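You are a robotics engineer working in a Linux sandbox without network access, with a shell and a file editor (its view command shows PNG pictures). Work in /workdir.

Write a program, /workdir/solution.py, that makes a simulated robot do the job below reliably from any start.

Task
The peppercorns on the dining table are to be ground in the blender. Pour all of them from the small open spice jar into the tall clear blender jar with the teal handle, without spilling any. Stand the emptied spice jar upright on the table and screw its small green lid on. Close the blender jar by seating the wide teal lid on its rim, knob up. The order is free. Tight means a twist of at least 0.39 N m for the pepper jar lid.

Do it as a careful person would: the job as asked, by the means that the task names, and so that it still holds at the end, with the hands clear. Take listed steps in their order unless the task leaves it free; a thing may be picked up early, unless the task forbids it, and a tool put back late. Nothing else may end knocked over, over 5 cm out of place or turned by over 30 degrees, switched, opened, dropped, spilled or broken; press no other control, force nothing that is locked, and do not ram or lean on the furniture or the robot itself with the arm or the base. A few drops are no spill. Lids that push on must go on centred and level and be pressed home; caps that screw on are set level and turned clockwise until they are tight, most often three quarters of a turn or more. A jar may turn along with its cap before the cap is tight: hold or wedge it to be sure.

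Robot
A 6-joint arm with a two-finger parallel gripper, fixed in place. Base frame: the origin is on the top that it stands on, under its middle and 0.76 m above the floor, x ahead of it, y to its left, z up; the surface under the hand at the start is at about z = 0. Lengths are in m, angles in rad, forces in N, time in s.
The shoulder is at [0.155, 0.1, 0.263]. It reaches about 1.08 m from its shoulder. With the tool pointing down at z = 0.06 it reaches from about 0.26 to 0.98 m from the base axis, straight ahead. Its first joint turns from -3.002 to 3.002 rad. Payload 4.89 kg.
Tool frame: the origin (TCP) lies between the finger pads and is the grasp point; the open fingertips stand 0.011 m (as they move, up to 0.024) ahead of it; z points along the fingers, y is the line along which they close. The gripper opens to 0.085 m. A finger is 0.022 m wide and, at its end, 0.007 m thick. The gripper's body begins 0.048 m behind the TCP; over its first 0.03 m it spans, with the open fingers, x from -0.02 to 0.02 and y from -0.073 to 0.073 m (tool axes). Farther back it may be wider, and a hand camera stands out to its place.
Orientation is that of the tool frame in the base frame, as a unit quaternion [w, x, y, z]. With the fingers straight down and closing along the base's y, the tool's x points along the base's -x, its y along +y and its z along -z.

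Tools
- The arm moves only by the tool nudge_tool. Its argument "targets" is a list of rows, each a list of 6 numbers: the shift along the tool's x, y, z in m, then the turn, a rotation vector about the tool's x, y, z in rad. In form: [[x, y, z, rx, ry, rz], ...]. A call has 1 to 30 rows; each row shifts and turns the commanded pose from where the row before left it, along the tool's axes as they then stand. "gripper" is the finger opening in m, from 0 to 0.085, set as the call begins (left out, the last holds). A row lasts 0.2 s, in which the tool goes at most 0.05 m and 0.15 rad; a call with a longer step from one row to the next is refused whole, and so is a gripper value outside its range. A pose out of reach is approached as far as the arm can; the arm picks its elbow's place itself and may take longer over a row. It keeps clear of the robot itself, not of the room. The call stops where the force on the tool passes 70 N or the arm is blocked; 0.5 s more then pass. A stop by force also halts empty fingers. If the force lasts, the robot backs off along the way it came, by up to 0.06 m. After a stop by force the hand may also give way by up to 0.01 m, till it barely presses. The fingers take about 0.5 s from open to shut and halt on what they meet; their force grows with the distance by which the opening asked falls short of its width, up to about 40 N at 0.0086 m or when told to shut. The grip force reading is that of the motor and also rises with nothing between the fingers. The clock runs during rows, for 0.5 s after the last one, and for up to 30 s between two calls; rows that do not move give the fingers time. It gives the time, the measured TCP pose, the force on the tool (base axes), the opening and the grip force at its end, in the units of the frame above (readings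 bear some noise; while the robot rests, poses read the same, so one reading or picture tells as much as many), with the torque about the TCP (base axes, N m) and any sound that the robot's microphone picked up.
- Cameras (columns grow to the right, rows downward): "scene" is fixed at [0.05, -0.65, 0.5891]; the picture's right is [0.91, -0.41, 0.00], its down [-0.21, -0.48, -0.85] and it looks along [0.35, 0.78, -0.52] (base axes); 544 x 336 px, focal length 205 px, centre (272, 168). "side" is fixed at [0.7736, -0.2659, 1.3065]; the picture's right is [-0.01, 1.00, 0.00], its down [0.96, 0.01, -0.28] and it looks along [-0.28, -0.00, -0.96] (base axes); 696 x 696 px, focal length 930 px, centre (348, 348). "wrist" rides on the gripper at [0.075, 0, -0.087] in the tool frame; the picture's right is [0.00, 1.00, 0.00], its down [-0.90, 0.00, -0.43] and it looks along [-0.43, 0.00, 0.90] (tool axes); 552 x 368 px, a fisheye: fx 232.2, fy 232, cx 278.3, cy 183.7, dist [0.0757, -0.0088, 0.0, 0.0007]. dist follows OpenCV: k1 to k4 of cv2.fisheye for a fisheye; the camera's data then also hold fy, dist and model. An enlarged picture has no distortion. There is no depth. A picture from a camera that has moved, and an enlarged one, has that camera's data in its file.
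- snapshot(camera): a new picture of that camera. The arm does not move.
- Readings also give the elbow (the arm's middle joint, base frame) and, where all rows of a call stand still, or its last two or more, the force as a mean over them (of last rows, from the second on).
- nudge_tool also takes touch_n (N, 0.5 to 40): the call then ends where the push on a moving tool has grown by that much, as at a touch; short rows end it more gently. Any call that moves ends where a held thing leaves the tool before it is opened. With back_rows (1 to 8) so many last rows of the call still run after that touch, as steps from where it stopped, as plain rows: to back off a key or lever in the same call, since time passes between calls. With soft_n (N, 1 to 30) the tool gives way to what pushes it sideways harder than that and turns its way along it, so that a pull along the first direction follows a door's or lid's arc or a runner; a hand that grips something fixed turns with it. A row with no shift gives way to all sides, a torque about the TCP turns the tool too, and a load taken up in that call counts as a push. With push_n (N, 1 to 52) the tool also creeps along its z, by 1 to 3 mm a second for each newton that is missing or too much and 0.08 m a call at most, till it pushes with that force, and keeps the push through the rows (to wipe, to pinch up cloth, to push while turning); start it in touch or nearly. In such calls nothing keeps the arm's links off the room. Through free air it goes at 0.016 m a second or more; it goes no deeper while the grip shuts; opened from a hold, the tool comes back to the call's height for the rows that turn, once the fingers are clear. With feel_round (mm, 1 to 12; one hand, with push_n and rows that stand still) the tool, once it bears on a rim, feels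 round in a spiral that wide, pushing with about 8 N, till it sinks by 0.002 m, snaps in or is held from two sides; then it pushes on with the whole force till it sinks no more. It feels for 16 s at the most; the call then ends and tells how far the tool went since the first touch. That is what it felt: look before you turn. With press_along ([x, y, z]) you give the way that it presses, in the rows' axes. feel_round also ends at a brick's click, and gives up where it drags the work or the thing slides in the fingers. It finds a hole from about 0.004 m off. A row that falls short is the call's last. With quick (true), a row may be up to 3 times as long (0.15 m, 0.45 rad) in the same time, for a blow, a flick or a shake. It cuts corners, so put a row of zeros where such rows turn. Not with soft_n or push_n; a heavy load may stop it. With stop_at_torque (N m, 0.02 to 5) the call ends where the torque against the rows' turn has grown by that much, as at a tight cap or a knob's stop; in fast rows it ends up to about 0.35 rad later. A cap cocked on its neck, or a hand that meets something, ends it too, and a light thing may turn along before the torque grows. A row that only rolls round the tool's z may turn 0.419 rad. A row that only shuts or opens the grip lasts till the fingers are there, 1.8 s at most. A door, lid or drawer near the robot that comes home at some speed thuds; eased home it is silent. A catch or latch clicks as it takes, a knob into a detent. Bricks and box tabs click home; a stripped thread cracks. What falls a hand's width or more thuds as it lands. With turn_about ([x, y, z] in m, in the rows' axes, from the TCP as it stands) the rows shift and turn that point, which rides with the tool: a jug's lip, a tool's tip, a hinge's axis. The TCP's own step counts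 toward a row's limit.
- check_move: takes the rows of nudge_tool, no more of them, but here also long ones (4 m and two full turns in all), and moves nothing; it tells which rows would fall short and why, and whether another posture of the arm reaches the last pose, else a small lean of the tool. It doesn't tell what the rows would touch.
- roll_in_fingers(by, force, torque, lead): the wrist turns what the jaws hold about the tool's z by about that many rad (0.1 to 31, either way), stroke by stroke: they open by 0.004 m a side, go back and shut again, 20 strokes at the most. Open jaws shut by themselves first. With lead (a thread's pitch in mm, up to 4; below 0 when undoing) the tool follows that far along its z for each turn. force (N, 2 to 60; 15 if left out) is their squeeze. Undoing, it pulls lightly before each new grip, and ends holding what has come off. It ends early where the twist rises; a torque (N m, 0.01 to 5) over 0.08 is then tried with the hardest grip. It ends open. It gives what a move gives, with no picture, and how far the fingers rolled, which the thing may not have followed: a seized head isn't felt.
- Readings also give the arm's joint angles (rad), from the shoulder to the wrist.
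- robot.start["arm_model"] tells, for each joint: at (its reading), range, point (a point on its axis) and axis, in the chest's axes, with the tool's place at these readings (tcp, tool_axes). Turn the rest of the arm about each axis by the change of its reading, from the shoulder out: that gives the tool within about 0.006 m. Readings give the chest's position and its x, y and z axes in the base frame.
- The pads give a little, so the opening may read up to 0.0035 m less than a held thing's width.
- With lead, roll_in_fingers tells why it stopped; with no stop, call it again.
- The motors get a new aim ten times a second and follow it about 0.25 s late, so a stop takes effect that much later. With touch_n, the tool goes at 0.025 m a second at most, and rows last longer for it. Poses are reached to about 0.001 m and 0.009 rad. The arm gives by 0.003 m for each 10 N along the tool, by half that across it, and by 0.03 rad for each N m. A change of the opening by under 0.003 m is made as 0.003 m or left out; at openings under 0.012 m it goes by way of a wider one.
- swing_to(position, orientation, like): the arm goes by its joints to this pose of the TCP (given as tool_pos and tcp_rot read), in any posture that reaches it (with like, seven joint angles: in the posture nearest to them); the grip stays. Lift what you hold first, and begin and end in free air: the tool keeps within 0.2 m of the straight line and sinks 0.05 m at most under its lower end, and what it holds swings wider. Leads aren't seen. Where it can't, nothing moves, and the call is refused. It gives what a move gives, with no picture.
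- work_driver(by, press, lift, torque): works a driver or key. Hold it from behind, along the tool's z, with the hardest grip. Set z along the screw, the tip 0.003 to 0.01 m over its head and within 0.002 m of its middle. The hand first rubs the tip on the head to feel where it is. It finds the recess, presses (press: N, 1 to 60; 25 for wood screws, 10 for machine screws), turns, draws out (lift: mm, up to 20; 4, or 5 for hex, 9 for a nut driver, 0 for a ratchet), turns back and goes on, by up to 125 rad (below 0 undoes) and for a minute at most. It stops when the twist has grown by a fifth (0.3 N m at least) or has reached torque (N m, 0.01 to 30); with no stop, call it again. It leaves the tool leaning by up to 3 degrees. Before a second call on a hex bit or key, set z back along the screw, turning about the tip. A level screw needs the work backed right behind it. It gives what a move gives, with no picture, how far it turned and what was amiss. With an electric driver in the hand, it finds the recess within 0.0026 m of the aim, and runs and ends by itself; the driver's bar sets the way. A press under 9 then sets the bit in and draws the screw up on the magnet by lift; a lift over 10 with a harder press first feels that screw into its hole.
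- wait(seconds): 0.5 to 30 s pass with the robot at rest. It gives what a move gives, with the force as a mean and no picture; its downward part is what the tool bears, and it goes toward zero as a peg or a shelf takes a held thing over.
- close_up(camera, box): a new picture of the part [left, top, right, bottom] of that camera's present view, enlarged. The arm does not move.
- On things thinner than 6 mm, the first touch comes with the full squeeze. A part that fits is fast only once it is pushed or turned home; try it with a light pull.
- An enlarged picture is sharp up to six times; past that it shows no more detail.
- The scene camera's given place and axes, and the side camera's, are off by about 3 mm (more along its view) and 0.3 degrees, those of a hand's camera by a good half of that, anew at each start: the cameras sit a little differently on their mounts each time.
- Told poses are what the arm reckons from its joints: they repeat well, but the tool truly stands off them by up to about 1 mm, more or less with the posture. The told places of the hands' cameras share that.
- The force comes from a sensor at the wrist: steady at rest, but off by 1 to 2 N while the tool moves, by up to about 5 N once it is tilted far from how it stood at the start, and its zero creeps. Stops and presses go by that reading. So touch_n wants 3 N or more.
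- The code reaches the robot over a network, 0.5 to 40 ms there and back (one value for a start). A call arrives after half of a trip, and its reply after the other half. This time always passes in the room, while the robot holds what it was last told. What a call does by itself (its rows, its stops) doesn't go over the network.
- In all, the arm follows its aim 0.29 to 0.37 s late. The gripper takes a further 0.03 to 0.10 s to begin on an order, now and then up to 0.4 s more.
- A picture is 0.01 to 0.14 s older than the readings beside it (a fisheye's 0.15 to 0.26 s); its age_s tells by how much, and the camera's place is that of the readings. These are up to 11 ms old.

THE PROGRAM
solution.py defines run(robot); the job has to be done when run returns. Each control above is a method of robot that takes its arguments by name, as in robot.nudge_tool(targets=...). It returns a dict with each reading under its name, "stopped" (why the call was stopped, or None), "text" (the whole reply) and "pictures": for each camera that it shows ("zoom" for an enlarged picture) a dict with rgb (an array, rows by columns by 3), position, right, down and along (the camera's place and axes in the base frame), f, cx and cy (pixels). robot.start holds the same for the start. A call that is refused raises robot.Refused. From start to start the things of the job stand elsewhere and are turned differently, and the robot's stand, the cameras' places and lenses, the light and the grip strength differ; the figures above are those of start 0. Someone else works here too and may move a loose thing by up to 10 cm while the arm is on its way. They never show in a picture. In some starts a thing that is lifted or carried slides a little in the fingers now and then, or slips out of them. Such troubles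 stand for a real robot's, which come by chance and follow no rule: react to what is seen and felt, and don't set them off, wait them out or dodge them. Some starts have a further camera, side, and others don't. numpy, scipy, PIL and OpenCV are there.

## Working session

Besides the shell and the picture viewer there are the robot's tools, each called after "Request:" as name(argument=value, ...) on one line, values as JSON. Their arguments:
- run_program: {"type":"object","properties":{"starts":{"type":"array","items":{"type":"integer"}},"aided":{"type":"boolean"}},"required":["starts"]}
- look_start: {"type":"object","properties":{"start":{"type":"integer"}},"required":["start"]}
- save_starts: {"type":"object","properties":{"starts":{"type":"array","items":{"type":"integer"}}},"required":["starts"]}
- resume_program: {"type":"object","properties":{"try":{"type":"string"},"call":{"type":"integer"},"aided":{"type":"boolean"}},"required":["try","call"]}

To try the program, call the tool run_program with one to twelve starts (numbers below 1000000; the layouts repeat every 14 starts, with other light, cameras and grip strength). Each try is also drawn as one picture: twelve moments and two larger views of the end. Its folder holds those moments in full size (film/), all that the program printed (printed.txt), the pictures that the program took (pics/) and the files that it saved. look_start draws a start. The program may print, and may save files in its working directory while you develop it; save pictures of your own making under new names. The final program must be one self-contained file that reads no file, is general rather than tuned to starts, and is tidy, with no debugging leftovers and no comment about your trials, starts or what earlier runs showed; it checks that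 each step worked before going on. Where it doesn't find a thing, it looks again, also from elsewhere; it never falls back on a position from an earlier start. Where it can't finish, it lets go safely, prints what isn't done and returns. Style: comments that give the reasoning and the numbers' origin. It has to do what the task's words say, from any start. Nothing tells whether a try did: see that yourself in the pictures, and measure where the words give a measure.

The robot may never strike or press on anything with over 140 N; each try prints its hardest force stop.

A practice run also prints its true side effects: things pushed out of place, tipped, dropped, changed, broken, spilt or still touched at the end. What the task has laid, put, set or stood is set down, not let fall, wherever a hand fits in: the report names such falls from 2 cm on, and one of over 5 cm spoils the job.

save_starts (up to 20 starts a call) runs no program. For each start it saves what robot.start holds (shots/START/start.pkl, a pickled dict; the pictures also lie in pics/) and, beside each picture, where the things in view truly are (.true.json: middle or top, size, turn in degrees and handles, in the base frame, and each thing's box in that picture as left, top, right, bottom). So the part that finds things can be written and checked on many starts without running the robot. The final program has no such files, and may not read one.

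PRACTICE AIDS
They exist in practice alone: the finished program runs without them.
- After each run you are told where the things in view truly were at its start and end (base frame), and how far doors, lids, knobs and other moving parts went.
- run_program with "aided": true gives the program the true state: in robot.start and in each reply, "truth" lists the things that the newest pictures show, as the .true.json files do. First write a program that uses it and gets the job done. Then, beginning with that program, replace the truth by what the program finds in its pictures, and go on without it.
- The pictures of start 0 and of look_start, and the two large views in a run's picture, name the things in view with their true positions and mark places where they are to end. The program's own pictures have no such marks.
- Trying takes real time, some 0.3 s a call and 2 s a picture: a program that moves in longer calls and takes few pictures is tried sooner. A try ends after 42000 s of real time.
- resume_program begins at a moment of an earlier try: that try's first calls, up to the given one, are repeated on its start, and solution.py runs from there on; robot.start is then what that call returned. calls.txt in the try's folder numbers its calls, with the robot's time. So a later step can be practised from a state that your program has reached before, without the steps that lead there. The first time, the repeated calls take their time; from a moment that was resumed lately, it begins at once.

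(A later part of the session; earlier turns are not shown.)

View /workdir/tmp/m_side.jpg

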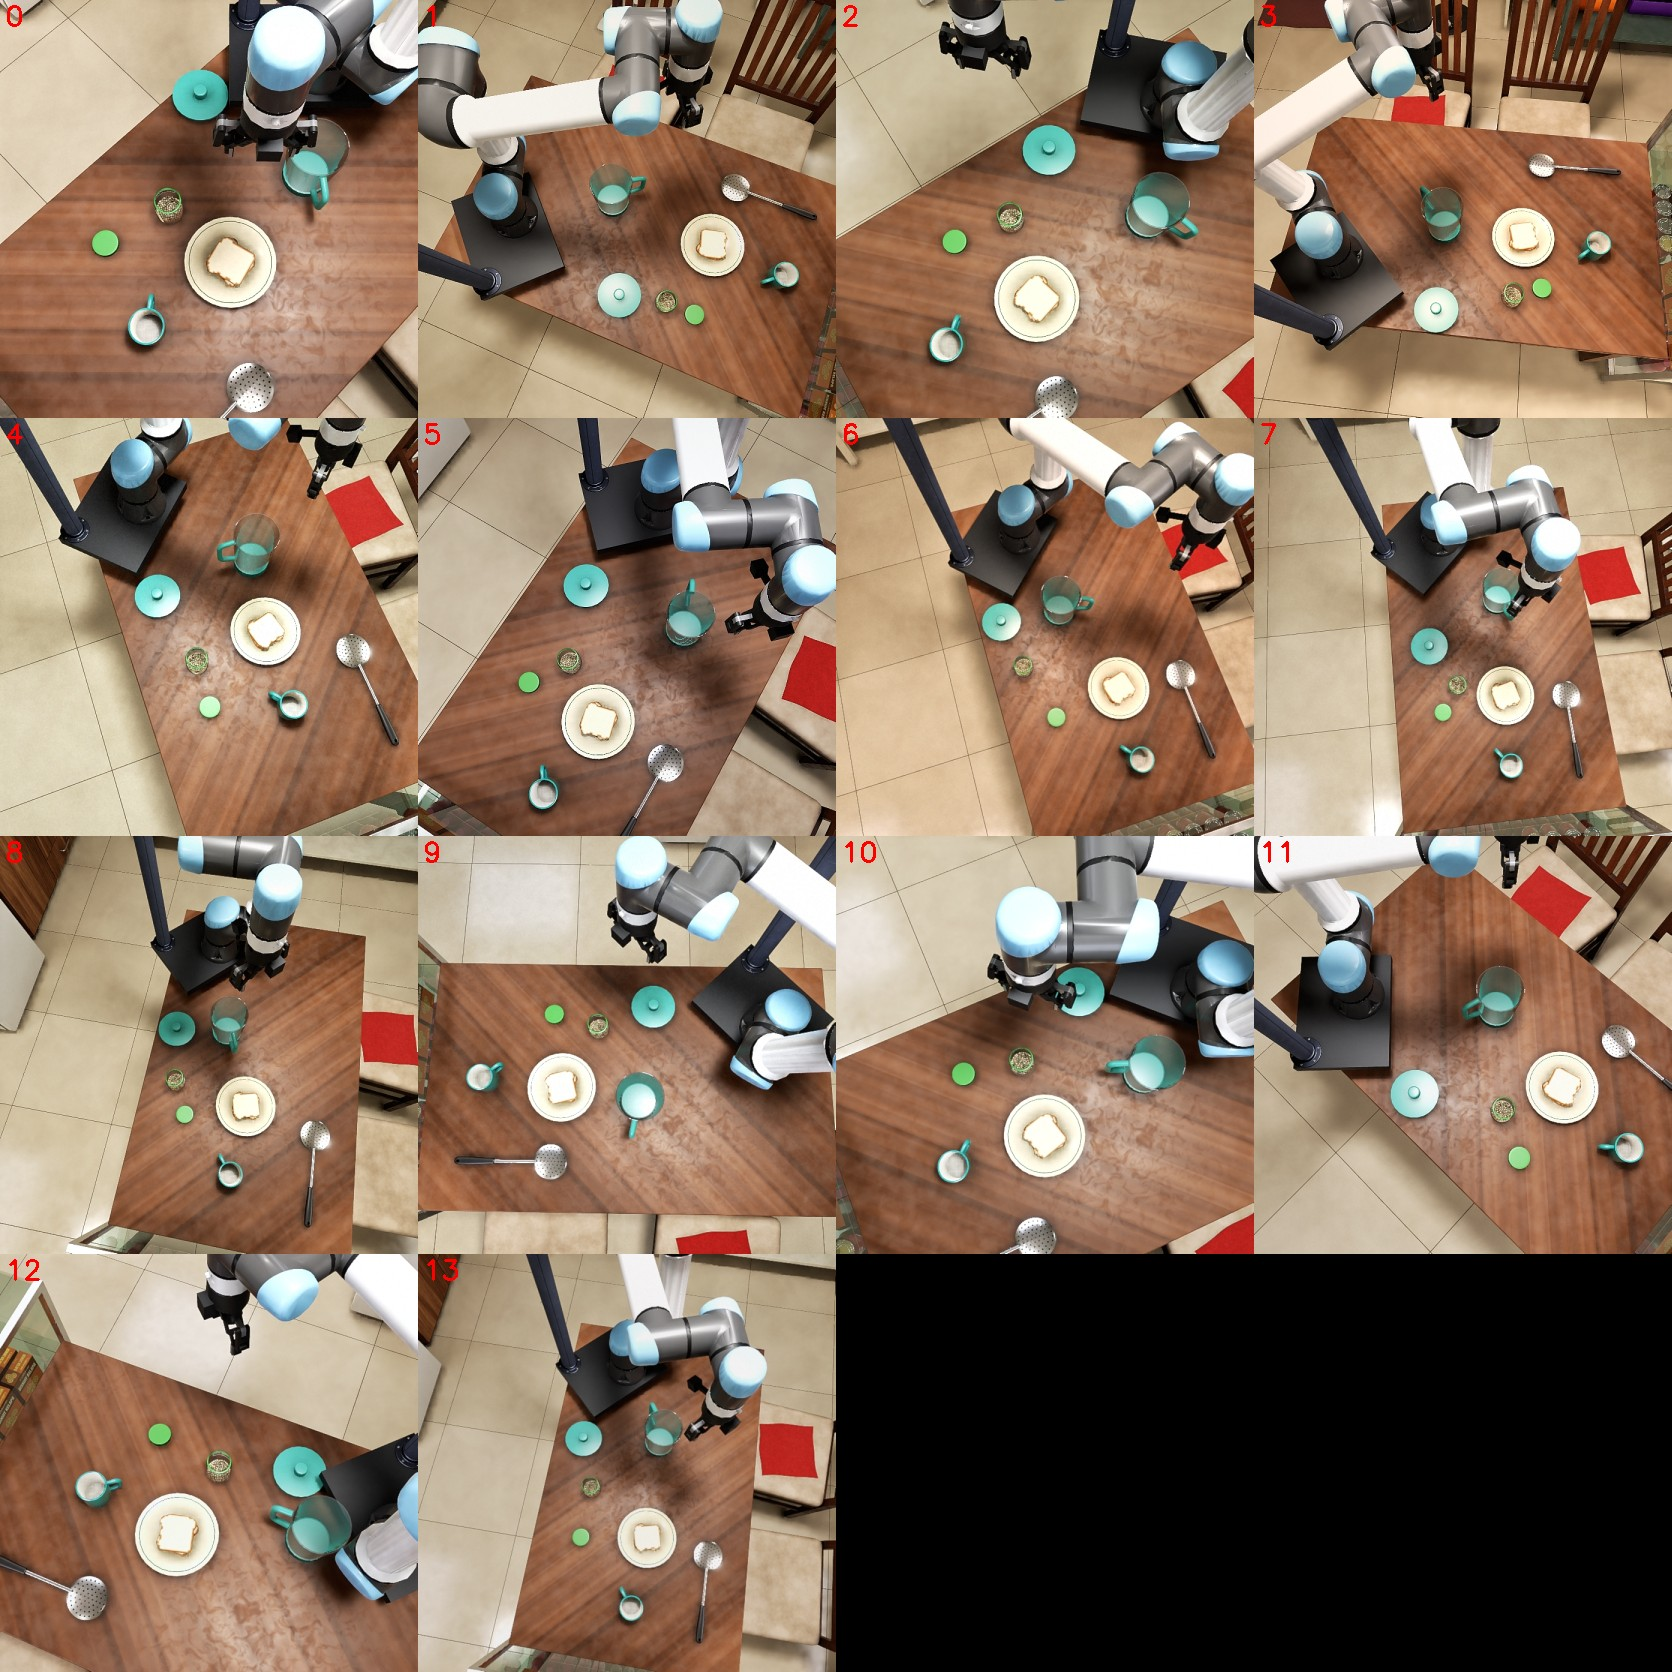

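View /workdir/tmp/m_scene.jpg

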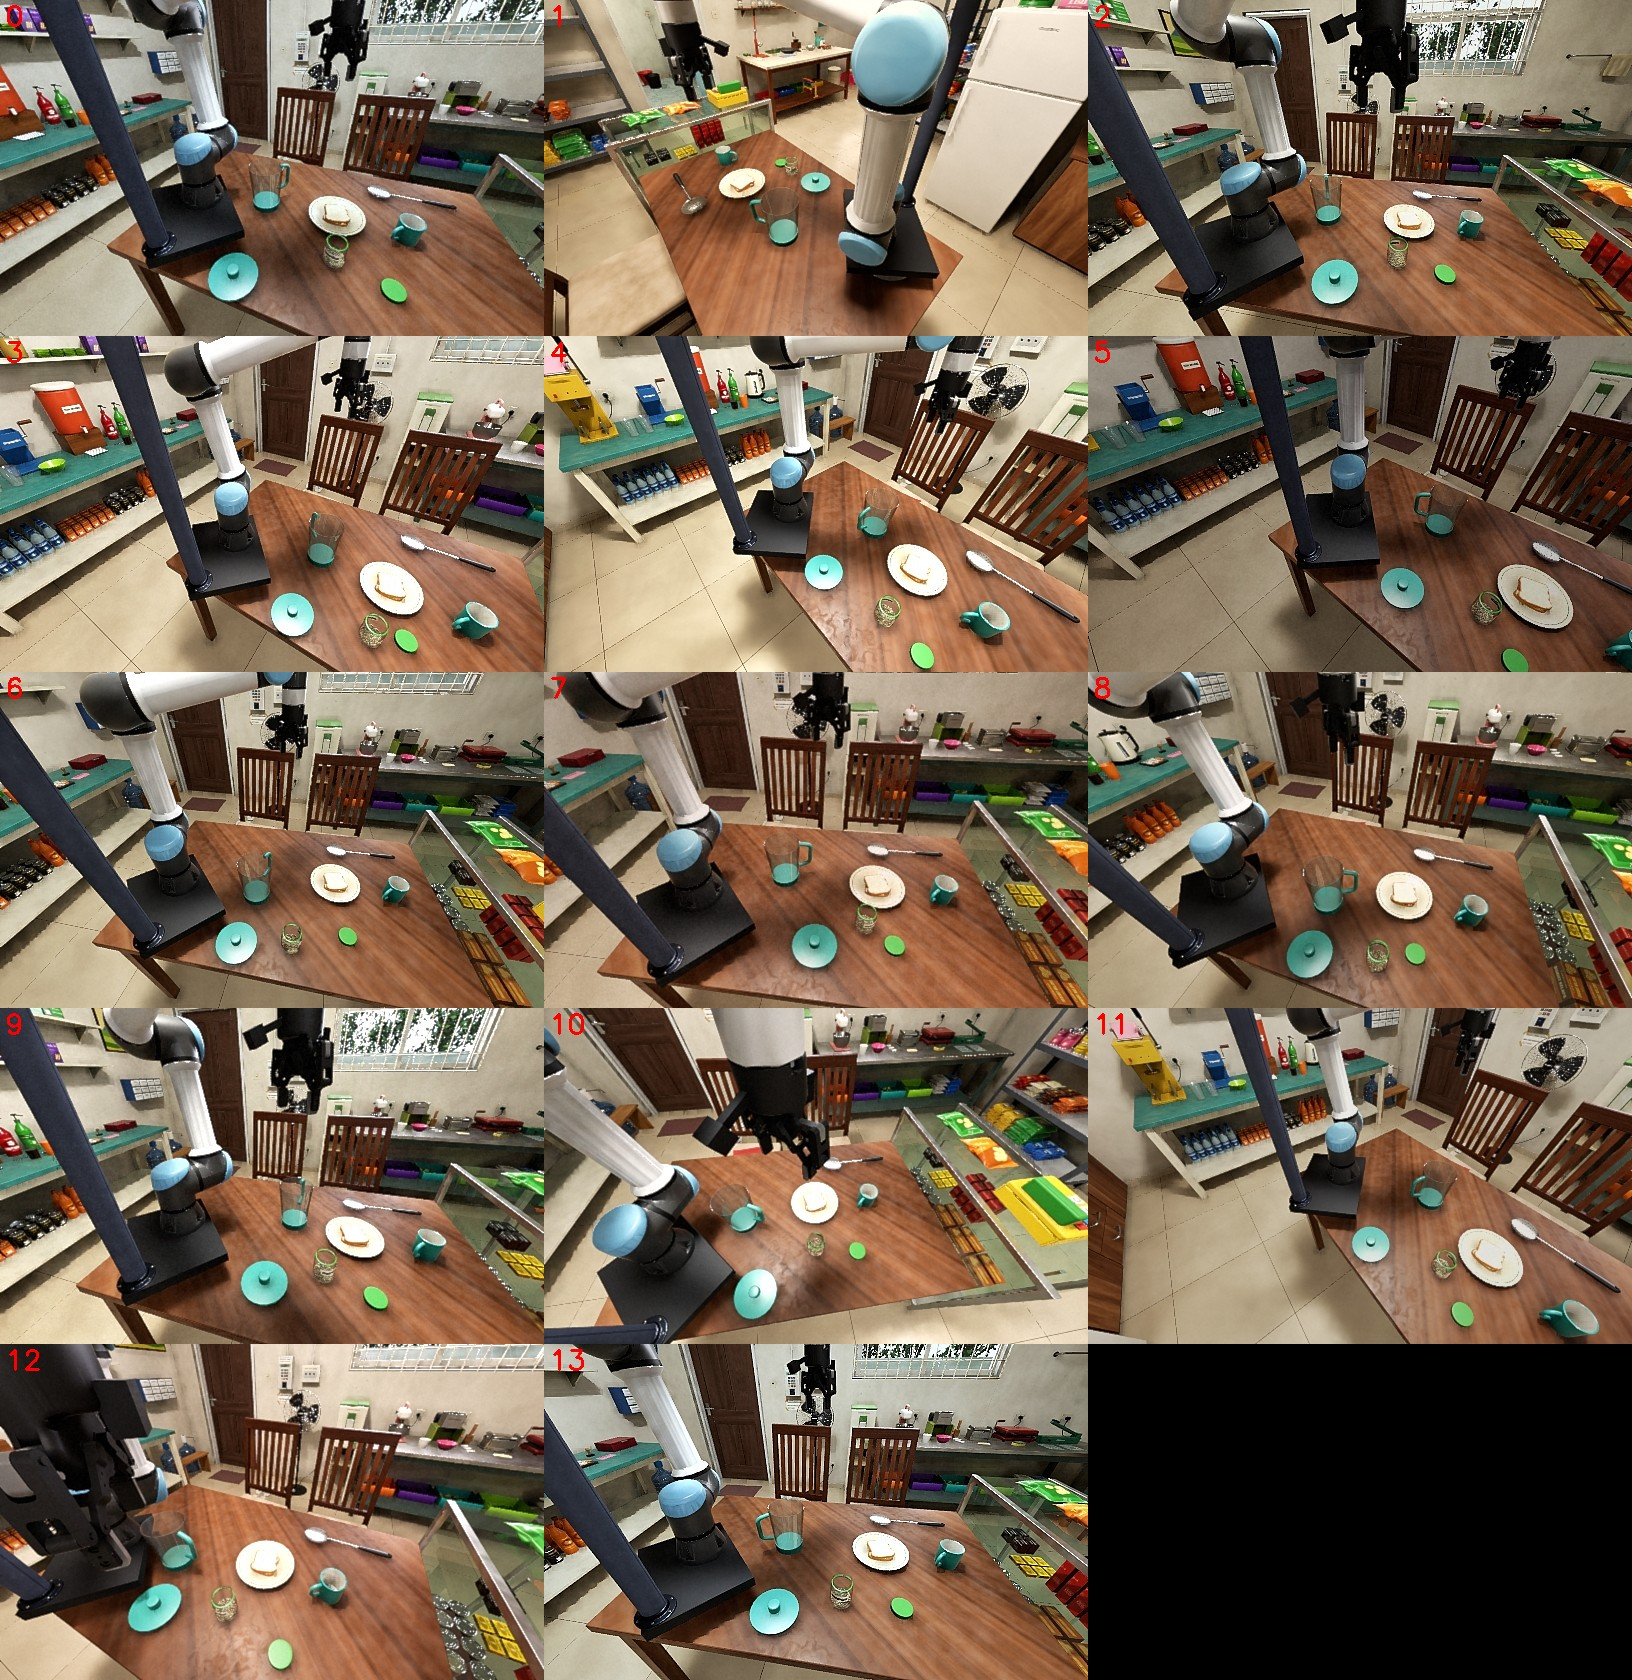

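View /workdir/tmp/m_wrist.jpg

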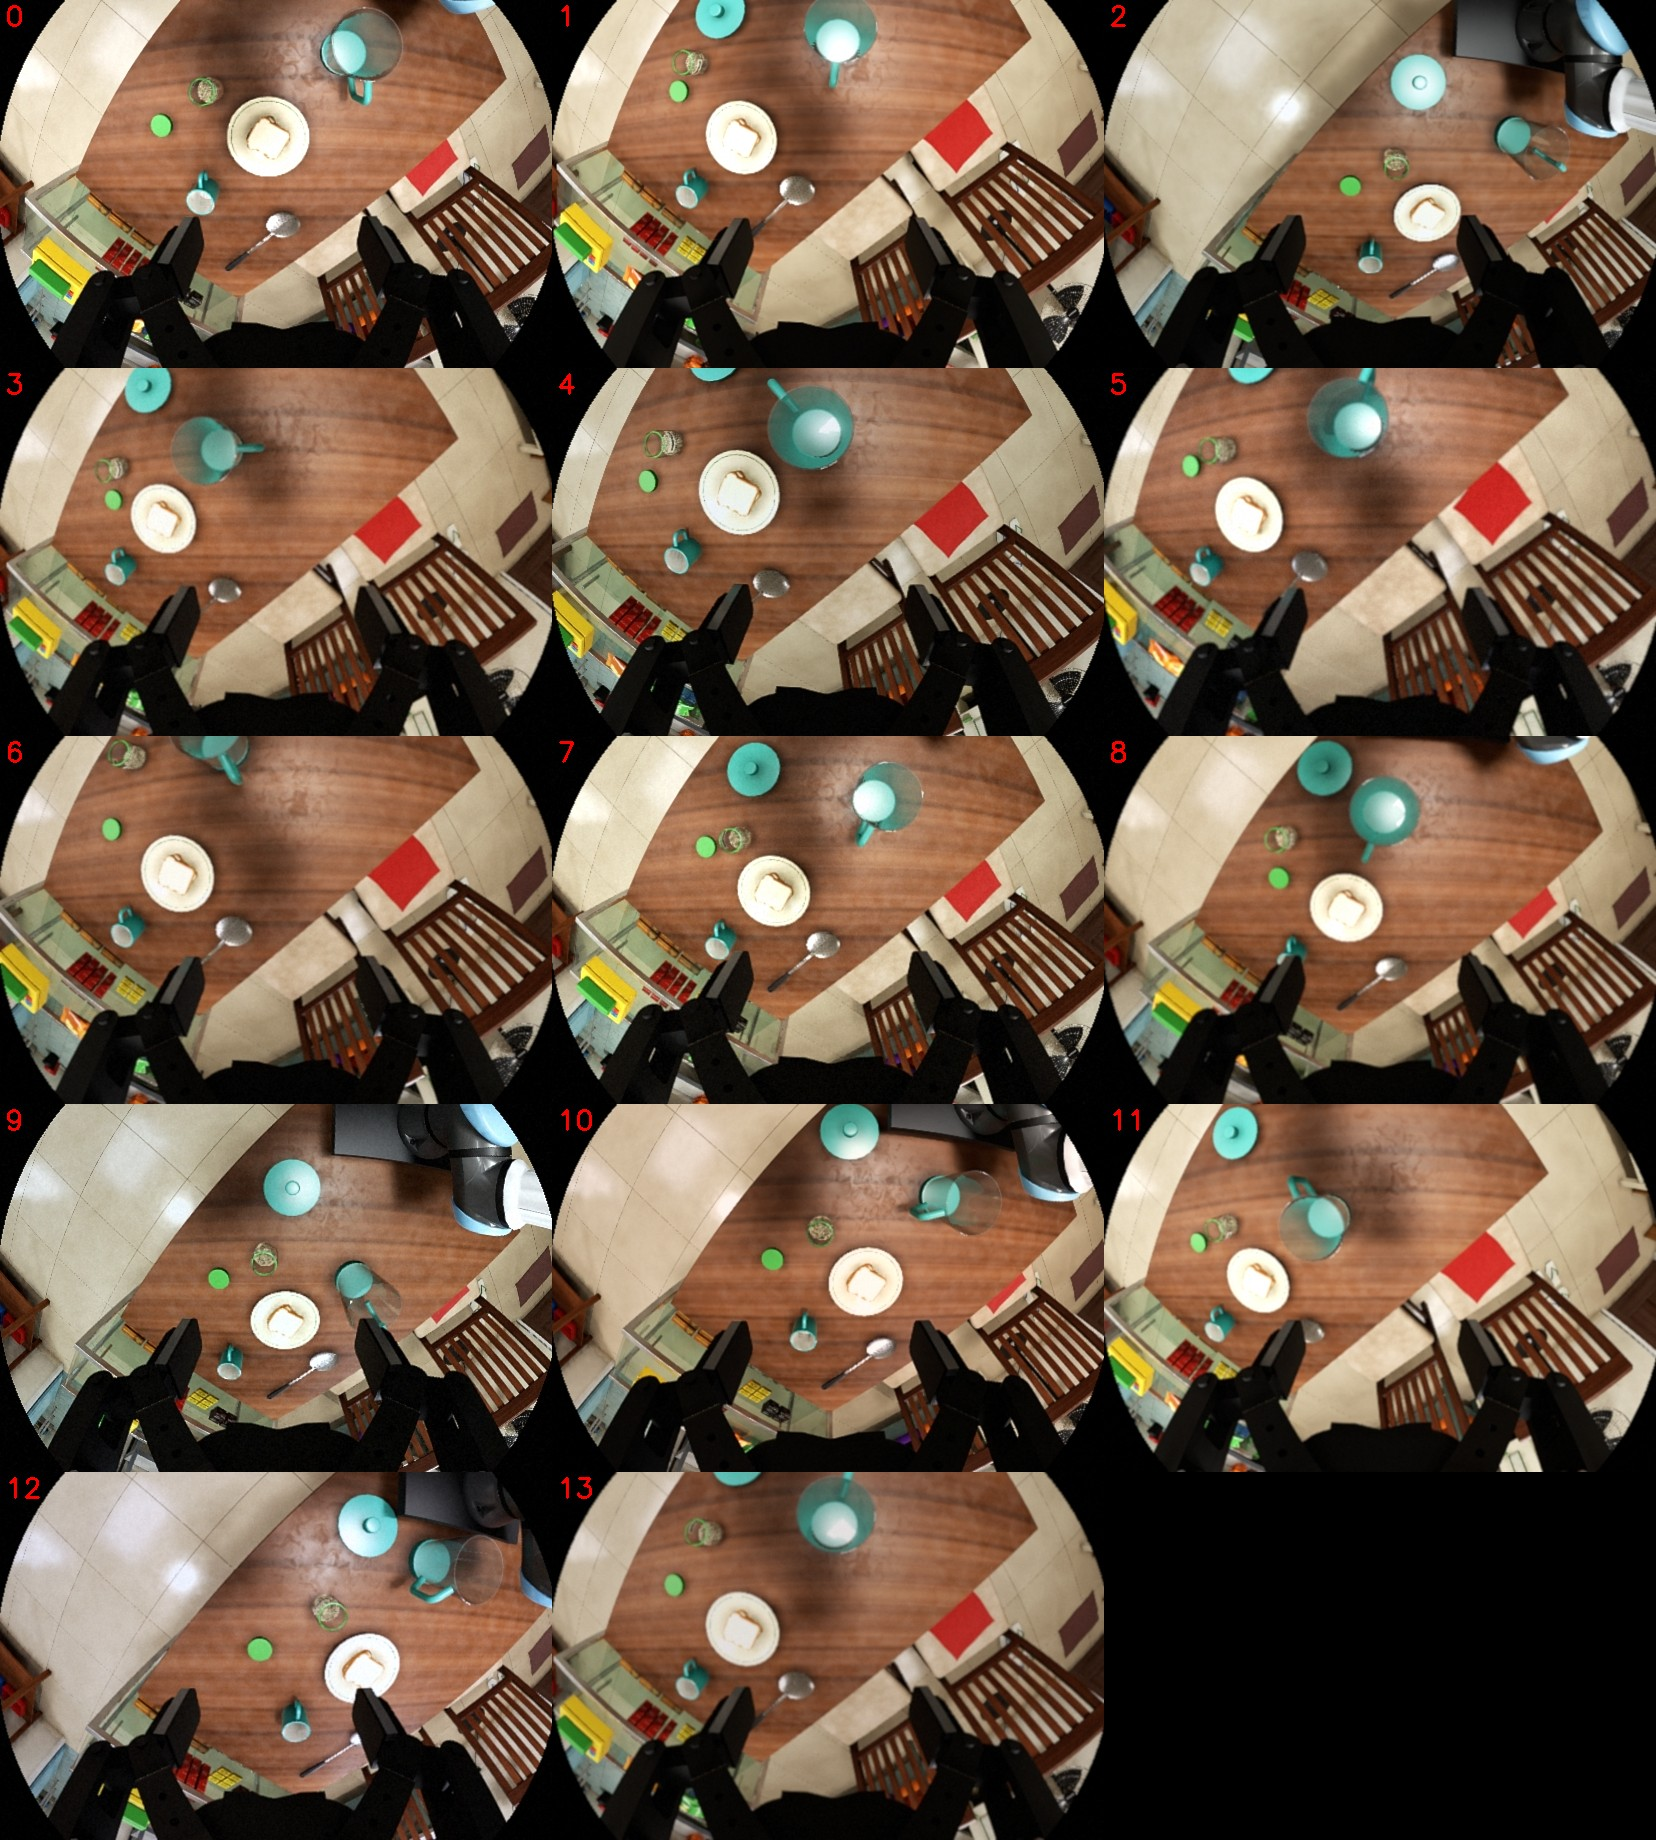

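```bash
cd /workdir && cat > solution.py <<'EOF'
import numpy as np, time, pickle, cv2
from scipy.spatial.transform import Rotation as Rot

def rot_of(r):
    w,x,y,z=r['tcp_rot']; return Rot.from_quat([x,y,z,w]).as_matrix()
def down(yaw):
    return Rot.from_euler('z',yaw).as_matrix()@np.diag([-1.,1,-1])
class A:
    def __init__(s,robot): s.robot=robot; s.r=robot.start
    def go(s,p,R,**kw):
        p0=np.array(s.r['tool_pos']); R0=rot_of(s.r)
        rv=Rot.from_matrix(R0.T@R).as_rotvec()
        n=int(max(1,np.ceil(np.linalg.norm(p-p0)/0.045),np.ceil(np.linalg.norm(rv)/0.14)))
        rows=[]
        for i in range(n):
            Ri=R0@Rot.from_rotvec(rv*i/n).as_matrix()
            rows.append(list(Ri.T@(p-p0)/n)+list(rv/n))
        for i in range(0,n,30):
            t=time.time()
            s.r=s.robot.nudge_tool(targets=rows[i:i+30],**kw)
            print('move',time.time()-t,np.round(p,4),s.r['tool_pos'],s.r['stopped'],s.r['clock'],list(s.r.get('pictures',{})))
        return s.r
def save(name,pic):
    cv2.imwrite(name+'.png',pic['rgb'][:,:,::-1])
    pickle.dump({k:pic[k] for k in pic},open(name+'.pkl','wb'))
def box_of(pic,p,h):
    d=np.array(p)-pic['position']; z=d@pic['along']
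    u=pic['cx']+pic['f']*(d@pic['right'])/z; v=pic['cy']+pic['f']*(d@pic['down'])/z
    k=pic['f']*h/z
    return [int(u-k),int(v-k),int(u+k),int(v+k)]
def run(robot):
    a=A(robot)
    print(robot.start.keys()); print(robot.start['truth'])
    print([m for m in dir(robot) if not m.startswith('_')])
    a.go(np.array([0.5,-0.45,0.4]),down(0))
    print(a.r['text']); print({k:v for k,v in a.r.items() if k not in('pictures','text')})
    for nm,p,h in (('jar',[0.396,-0.359,0.049],0.08),('blid',[0.09,-0.288,0.02],0.1),('bl',[0.303,-0.028,0.095],0.15),('cap',[0.484,-0.513,0.01],0.06)):
        t=time.time()
        r=robot.close_up(camera='scene',box=box_of(robot.start['pictures']['scene'],p,h))
        print(time.time()-t, r['text'],list(r['pictures']))
        save('z_'+nm,r['pictures']['zoom'])
    # low, level views of the jar and the lids
    for nm,p,yaw in (('jar',[0.396,-0.359,0.05],-2.3),('cap',[0.484,-0.513,0.01],-0.8),('blid',[0.09,-0.288,0.02],-2.8)):
        R=down(yaw)@Rot.from_euler('y',0.9).as_matrix().T
        print(R[:,2])
        R=down(yaw)
        a.go(np.array([p[0],p[1],0.2]) if nm!='blid' else np.array([p[0]+0.03,p[1]-0.03,0.2]),down(0))
        r=robot.snapshot(camera='wrist'); save('w_'+nm,r['pictures']['wrist'])
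        r=robot.close_up(camera='wrist',box=[200,80,360,240]); print(r['text']); save('wz_'+nm,r['pictures']['zoom'])
        print({k:v for k,v in r['pictures']['zoom'].items() if k!='rgb'}, r['pictures']['zoom']['rgb'].shape)
    print(robot.check_move(targets=[[0,0,-0.1,0,0,0],[1.5,0,0,0,0,0]]))
EOF
```

```text
(no output)
```

Request:
run_program(starts=[0], aided=true)

```text
start 0: the program ran to its end; ended at 8 s after 15 calls; force stops 0; side effects: none; picture: runs/002_start0/film.png
truly, at the start (base frame, m): pepper jar middle [0.396, -0.359, 0.049], turned -67.0 degrees; blender jar middle [0.328, -0.024, 0.095], turned 8.0 degrees; dining table top [0.304, -0.332, 0.0], turned 135.0 degrees; blender lid middle [0.09, -0.288, 0.022], turned -129.0 degrees; blender jar rim top [0.303, -0.028, 0.19], turned 8.0 degrees
truly, at the end (base frame, m): pepper jar middle [0.396, -0.359, 0.049], turned -67.0 degrees; blender jar middle [0.328, -0.025, 0.095], turned 10.0 degrees; dining table top [0.304, -0.332, 0.0], turned 135.0 degrees; blender lid middle [0.09, -0.288, 0.022], turned -129.0 degrees; blender jar rim top [0.303, -0.029, 0.19], turned 10.0 degrees; pepper jar lid middle [0.481, -0.509, 0.008], turned 135.0 degrees
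ts own ['zoom']
0.30403661727905273 7.64 times; it has an f, cx and cy of its own ['zoom']
[-0.52191194 -0.58413096 -0.62160997]
move 2.121164560317993 [ 0.396 -0.359  0.2  ] [0.3971, -0.3595, 0.2004] None 4.1 []
3.16 times; it has an f, cx and cy of its own
{'position': array([ 0.3218, -0.3591,  0.2869]), 'right': array([ 0.0016,  1.    , -0.0065]), 'down': array([0.9005, 0.0013, 0.4349]), 'along': array([ 0.4349, -0.0066, -0.9005]), 'f': 733.9, 'cx': 269.5, 'cy': 361.8, 'age_s': 0.183} (552, 552, 3)
[ 0.54574911 -0.56192433 -0.62160997]
move 1.6993138790130615 [ 0.484 -0.513  0.2  ] [0.4833, -0.5132, 0.199] None 5.6 []
3.16 times; it has an f, cx and cy of its own
{'position': array([ 0.4088, -0.5136,  0.2863]), 'right': array([1.3e-03, 1.0e+00, 6.0e-04]), 'down': array([ 0.9038, -0.0014,  0.4279]), 'along': array([ 0.4279, -0.    , -0.9038]), 'f': 733.9, 'cx': 269.5, 'cy': 361.8, 'age_s': 0.18} (552, 552, 3)
[-0.73806811 -0.26240523 -0.62160997]
move 3.0760746002197266 [ 0.12  -0.318  0.2  ] [0.1214, -0.318, 0.1997] None 8.3 []
3.16 times; it has an f, cx and cy of its own
{'position': array([ 0.0459, -0.3179,  0.2863]), 'right': array([ 0.001 ,  1.    , -0.0033]), 'down': array([9.011e-01, 5.000e-04, 4.336e-01]), 'along': array([ 0.4336, -0.0034, -0.9011]), 'f': 733.9, 'cx': 269.5, 'cy': 361.8, 'age_s': 0.157} (552, 552, 3)
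{'stopped': None, 'text': "would fall short: row 2 (row 2: the arm would meet the robot's body; short by 1.469 m and 0.0 rad; no clear posture reaches the last pose from here)", 'would fall short': "row 2 (row 2: the arm would meet the robot's body; short by 1.469 m and 0.0 rad; no clear posture reaches the last pose from here)", 'truth': [{'name': 'pepper jar', 'centre': [0.396, -0.359, 0.049], 'size': [0.068, 0.068, 0.098], 'yaw': -67.0, 'tilt': 0, 'foot_top_z': [0.0, 0.098]}, {'name': 'blender jar', 'centre': [0.328, -0.025, 0.095], 'size': [0.187, 0.129, 0.19], 'yaw': 10.0, 'tilt': 0, 'foot_top_z': [0.0, 0.19], 'handles': [[0.41, -0.011, 0.115]]}, {'name': 'dining table', 'top': [0.304, -0.332, 0.0], 'size': [1.1, 0.26], 'yaw': 135.0}, {'name': 'blender lid', 'centre': [0.09, -0.288, 0.022], 'size': [0.144, 0.144, 0.043], 'yaw': -129.0, 'tilt': 0, 'foot_top_z': [0.0, 0.043]}, {'name': 'blender jar rim', 'top': [0.303, -0.029, 0.19], 'size': [0.14, 0.14], 'yaw': 10.0}, {'name': 'pepper jar lid', 'centre': [0.481, -0.509, 0.008], 'size': [0.063, 0.062, 0.015], 'yaw': 135.0, 'tilt': 0, 'foot_top_z': [0.0, 0.015]}], 'pictures': {}}
```

```bash
cd /workdir/runs/002_start0 && ls -R . | head -60; cat printed.txt | cut -c1-1500 | head -40; cat calls.txt | cut -c1-300; python3 -c "
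import cv2,numpy as np
ims=[cv2.resize(cv2.imread(f),(552,552)) for f in ['z_jar.png','z_blid.png','z_bl.png','wz_jar.png','wz_cap.png','wz_blid.png']]
cv2.imwrite('/workdir/tmp/a.jpg',np.vstack([np.hstack(ims[:3]),np.hstack(ims[3:])]),[1,92])"
```

```text
.:
calls.txt
film
film.png
pics
printed.txt
solution.py
w_blid.pkl
w_blid.png
w_cap.pkl
w_cap.png
w_jar.pkl
w_jar.png
wz_blid.pkl
wz_blid.png
wz_cap.pkl
wz_cap.png
wz_jar.pkl
wz_jar.png
z_bl.pkl
z_bl.png
z_blid.pkl
z_blid.png
z_cap.pkl
z_cap.png
z_jar.pkl
z_jar.png

./film:
00_0s.png
01_0s.png
02_0s.png
03_6s.png
04_6s.png
05_6s.png
06_6s.png
07_6s.png
08_6s.png
09_8s.png
10_8s.png
11_8s.png

./pics:
000_scene.json
000_scene.png
000_side.json
000_side.png
000_wrist.json
000_wrist.png
002_zoom.json
002_zoom.png
003_zoom.json
003_zoom.png
004_zoom.json
004_zoom.png
005_zoom.json
005_zoom.png
007_wrist.json
007_wrist.png
008_zoom.json
dict_keys(['stopped', 'text', 'clock', 'tool_pos', 'tcp_rot', 'wrist_force', 'ft_torque', 'gripper_width', 'grasp_force', 'joint angles', 'elbow', 'chest position', 'chest axes', 'truth', 'pictures', 'arm_model'])
[{'name': 'pepper jar', 'centre': [0.396, -0.359, 0.049], 'size': [0.068, 0.068, 0.098], 'yaw': -67.0, 'tilt': 0, 'foot_top_z': [0.0, 0.098]}, {'name': 'blender jar', 'centre': [0.328, -0.024, 0.095], 'size': [0.187, 0.129, 0.19], 'yaw': 8.0, 'tilt': 0, 'foot_top_z': [0.0, 0.19], 'handles': [[0.41, -0.012, 0.115]]}, {'name': 'dining table', 'top': [0.304, -0.332, 0.0], 'size': [1.1, 0.26], 'yaw': 135.0}, {'name': 'blender lid', 'centre': [0.09, -0.288, 0.022], 'size': [0.144, 0.144, 0.043], 'yaw': -129.0, 'tilt': 0, 'foot_top_z': [0.0, 0.043]}, {'name': 'blender jar rim', 'top': [0.303, -0.028, 0.19], 'size': [0.14, 0.14], 'yaw': 8.0}]
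['Refused', 'start']
move 2.39156174659729 [ 0.5  -0.45  0.4 ] [0.4997, -0.4503, 0.3992] None 2.1 []
clock: 2.1
tool_pos: [0.4997, -0.4503, 0.3992]
tcp_rot: [-0.002, 0.0, 1.0, 0.002]
wrist_force: [0.2, 0.3, -0.6]
ft_torque: [-0.04, 0.03, 0.0]
gripper_width: 0.0852
grasp_force: 0.1
joint angles: [-1.011, 0.298, 0.0, 1.342, 1.637, 1.573, -1.011]
elbow: [0.1319, -0.102, 0.6692]
joints allow a turn about the tool's z of: [4.014, -1.92]
chest position: [-0.0, -0.0002, 0.263]
chest axes: [[1.0, -0.0001, 0.0], [0.0001, 1.0, 0.0], [0.0, 0.0, 1.0]]
{'stopped': None, 'clock': 2.1, 'tool_pos': [0.4997, -0.4503, 0.3992], 'tcp_rot': [-0.002, 0.0, 1.0, 0.002], 'wrist_force': [0.2, 0.3, -0.6], 'ft_torque': [-0.04, 0.03, 0.0], 'gripper_width': 0.0852, 'grasp_force': 0.1, 'joint angles': [-1.011, 0.298, 0.0, 1.342, 1.637, 1.573, -1.011], 'elbow': [0.1319, -0.102, 0.6692], "joints allow a turn about the tool's z of": [4.014, -1.92], 'chest position': [-0.0, -0.0002, 0.263], 'chest axes': [[1.0, -0.0001, 0.0], [0.0001, 1.0, 0.0], [0.0, 0.0, 1.0]], 'truth': [{'name': 'pepper jar', 'centre': [0.396, -0.359, 0.049], 'size': [0.068, 0.068, 0.098], 'yaw': -67.0, 'tilt': 0, 'foot_top_z': [0.0, 0.098]}, {'name': 'blender jar', 'centre': [0.328, -0.024, 0.095], 'size': [0.187, 0.129, 0.19], 'yaw': 8.0, 'tilt': 0, 'foot_top_z': [0.0, 0.19], 'handles': [[0.41, -0.012, 0.115]]}, {'name': 'dining table', 'top': [0.304, -0.332, 0.0], 'size': [1.1, 0.26], 'yaw': 135.0}, {'name': 'blender lid', 'centre': [0.09, -0.288, 0.022], 'size': [0.144, 0.144, 0.043], 'yaw': -129.0, 'tilt': 0, 'foot_top_z': [0.0, 0.043]}, {'name': 'blender jar rim', 'top': [0.303, -0.028, 0.19], 'size': [0.14, 0.14], 'yaw': 8.0}, {'name': 'pepper jar lid', 'centre': [0.481, -0.509, 0.008], 'size': [0.063, 0.062, 0.015], 'yaw': 135.0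, 'tilt': 0, 'foot_top_z': [0.0, 0.015]}, {'name': 'mug', 'centre': [0.661, -0.395, 0.043], 'size': [0.115, 0.076, 0.085], 'yaw': 175.0, 'tilt': 0, 'foot_top_z': [0.0, 0.085], 'handles': [[0.611, -0.391, 0.048]]}, {'name': 'slice of bread', 'ce
0.39988017082214355 6.46 times; it has an f, cx and cy of its own ['zoom']
0.30881690979003906 4.87 times; it has an f, cx and cy of its own ['zoom']
0.3006925582885742 4.54 times; it has an f, cx and cy of its own ['zoom']
0.30403661727905273 7.64 times; it has an f, cx and cy of its own ['zoom']
[-0.52191194 -0.58413096 -0.62160997]
move 2.121164560317993 [ 0.396 -0.359  0.2  ] [0.3971, -0.3595, 0.2004] None 4.1 []
3.16 times; it has an f, cx and cy of its own
{'position': array([ 0.3218, -0.3591,  0.2869]), 'right': array([ 0.0016,  1.    , -0.0065]), 'down': array([0.9005, 0.0013, 0.4349]), 'along': array([ 0.4349, -0.0066, -0.9005]), 'f': 733.9, 'cx': 269.5, 'cy': 361.8, 'age_s': 0.183} (552, 552, 3)
[ 0.54574911 -0.56192433 -0.62160997]
move 1.6993138790130615 [ 0.484 -0.513  0.2  ] [0.4833, -0.5132, 0.199] None 5.6 []
3.16 times; it has an f, cx and cy of its own
{'position': array([ 0.4088, -0.5136,  0.2863]), 'right': array([1.3e-03, 1.0e+00, 6.0e-04]), 'down': array([ 0.9038, -0.0014,  0.4279]), 'along': array([ 0.4279, -0.    , -0.9038]), 'f': 733.9, 'cx': 269.5, 'cy': 361.8, 'age_s': 0.18} (552, 552, 3)
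[-0.73806811 -0.26240523 -0.62160997]
move 3.0760746002197266 [ 0.12  -0.318  0.2  ] [0.1214, -0.318, 0.1997] None 8.3 []
3.16 times; it has an f, cx and cy of its own
{'position': array([ 0.0459, -0.3179,  0.2863]), 'right': array([ 0.001 ,  1.    , -0.0033]), 'down': array([9.011e-01, 5.000e-04, 4.336e-01]), 'along': array([ 0.4336, -0.0034, -0.9011]), 'f': 733.9, 'cx': 269.5, 'cy': 361.8, 'age_s': 0.157} (552, 552, 3)
{'stopped': None, 'text': "would fall short: row 2 (row 2: the arm would meet the robot's body; short by 1.469 m and 0.0 rad; no clear posture reaches the last pose from here)", 'would fall short': "row 2 (row 2: the arm would meet the robot's body; short by 1.469 m and 0.0 rad; no clear posture reaches the last pose from here)", 'truth': [{'name': 'pepper jar', 'centre': [0.396, -0.359, 0.049], 'size': [0.068, 0.068, 0.098], 'yaw': -67.0, 'tilt': 0, 'foot_top_z': [0.0, 0.098]}, {'name': 'blender jar', 'centre': [0.328, -0.025, 0.095], 'size': [0.187, 0.129, 0.19], 'yaw': 10.0, 'tilt': 0, 'foot_top_z': [0.0, 0.19], 'handles': [[0.41, -0.011, 0.115]]}, {'name': 'dining table', 'top': [0.304, -0.332, 0.0], 'size': [1.1, 0.26], 'yaw': 135.0}, {'name': 'blender lid', 'centre': [0.09, -0.288, 0.022], 'size': [0.144, 0.144, 0.043], 'yaw': -129.0, 'tilt': 0, 'foot_top_z': [0.0, 0.043]}, {'name': 'blender jar rim', 'top': [0.303, -0.029, 0.19], 'size': [0.14, 0.14], 'yaw': 10.0}, {'name': 'pepper jar lid', 'centre': [0.481, -0.509, 0.008], 'size': [0.063, 0.062, 0.015], 'yaw': 135.0, 'tilt': 0, 'foot_top_z': [0.0, 0.015]}], 'pictures': {}}
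1 2.1 s nudge_tool
2 2.1 s close_up
3 2.1 s close_up
4 2.1 s close_up
5 2.2 s close_up
6 4.1 s nudge_tool
7 4.1 s snapshot
8 4.1 s close_up
9 5.6 s nudge_tool
10 5.6 s snapshot
11 5.6 s close_up
12 8.3 s nudge_tool
13 8.3 s snapshot
14 8.3 s close_up
15 8.3 s check_move
```

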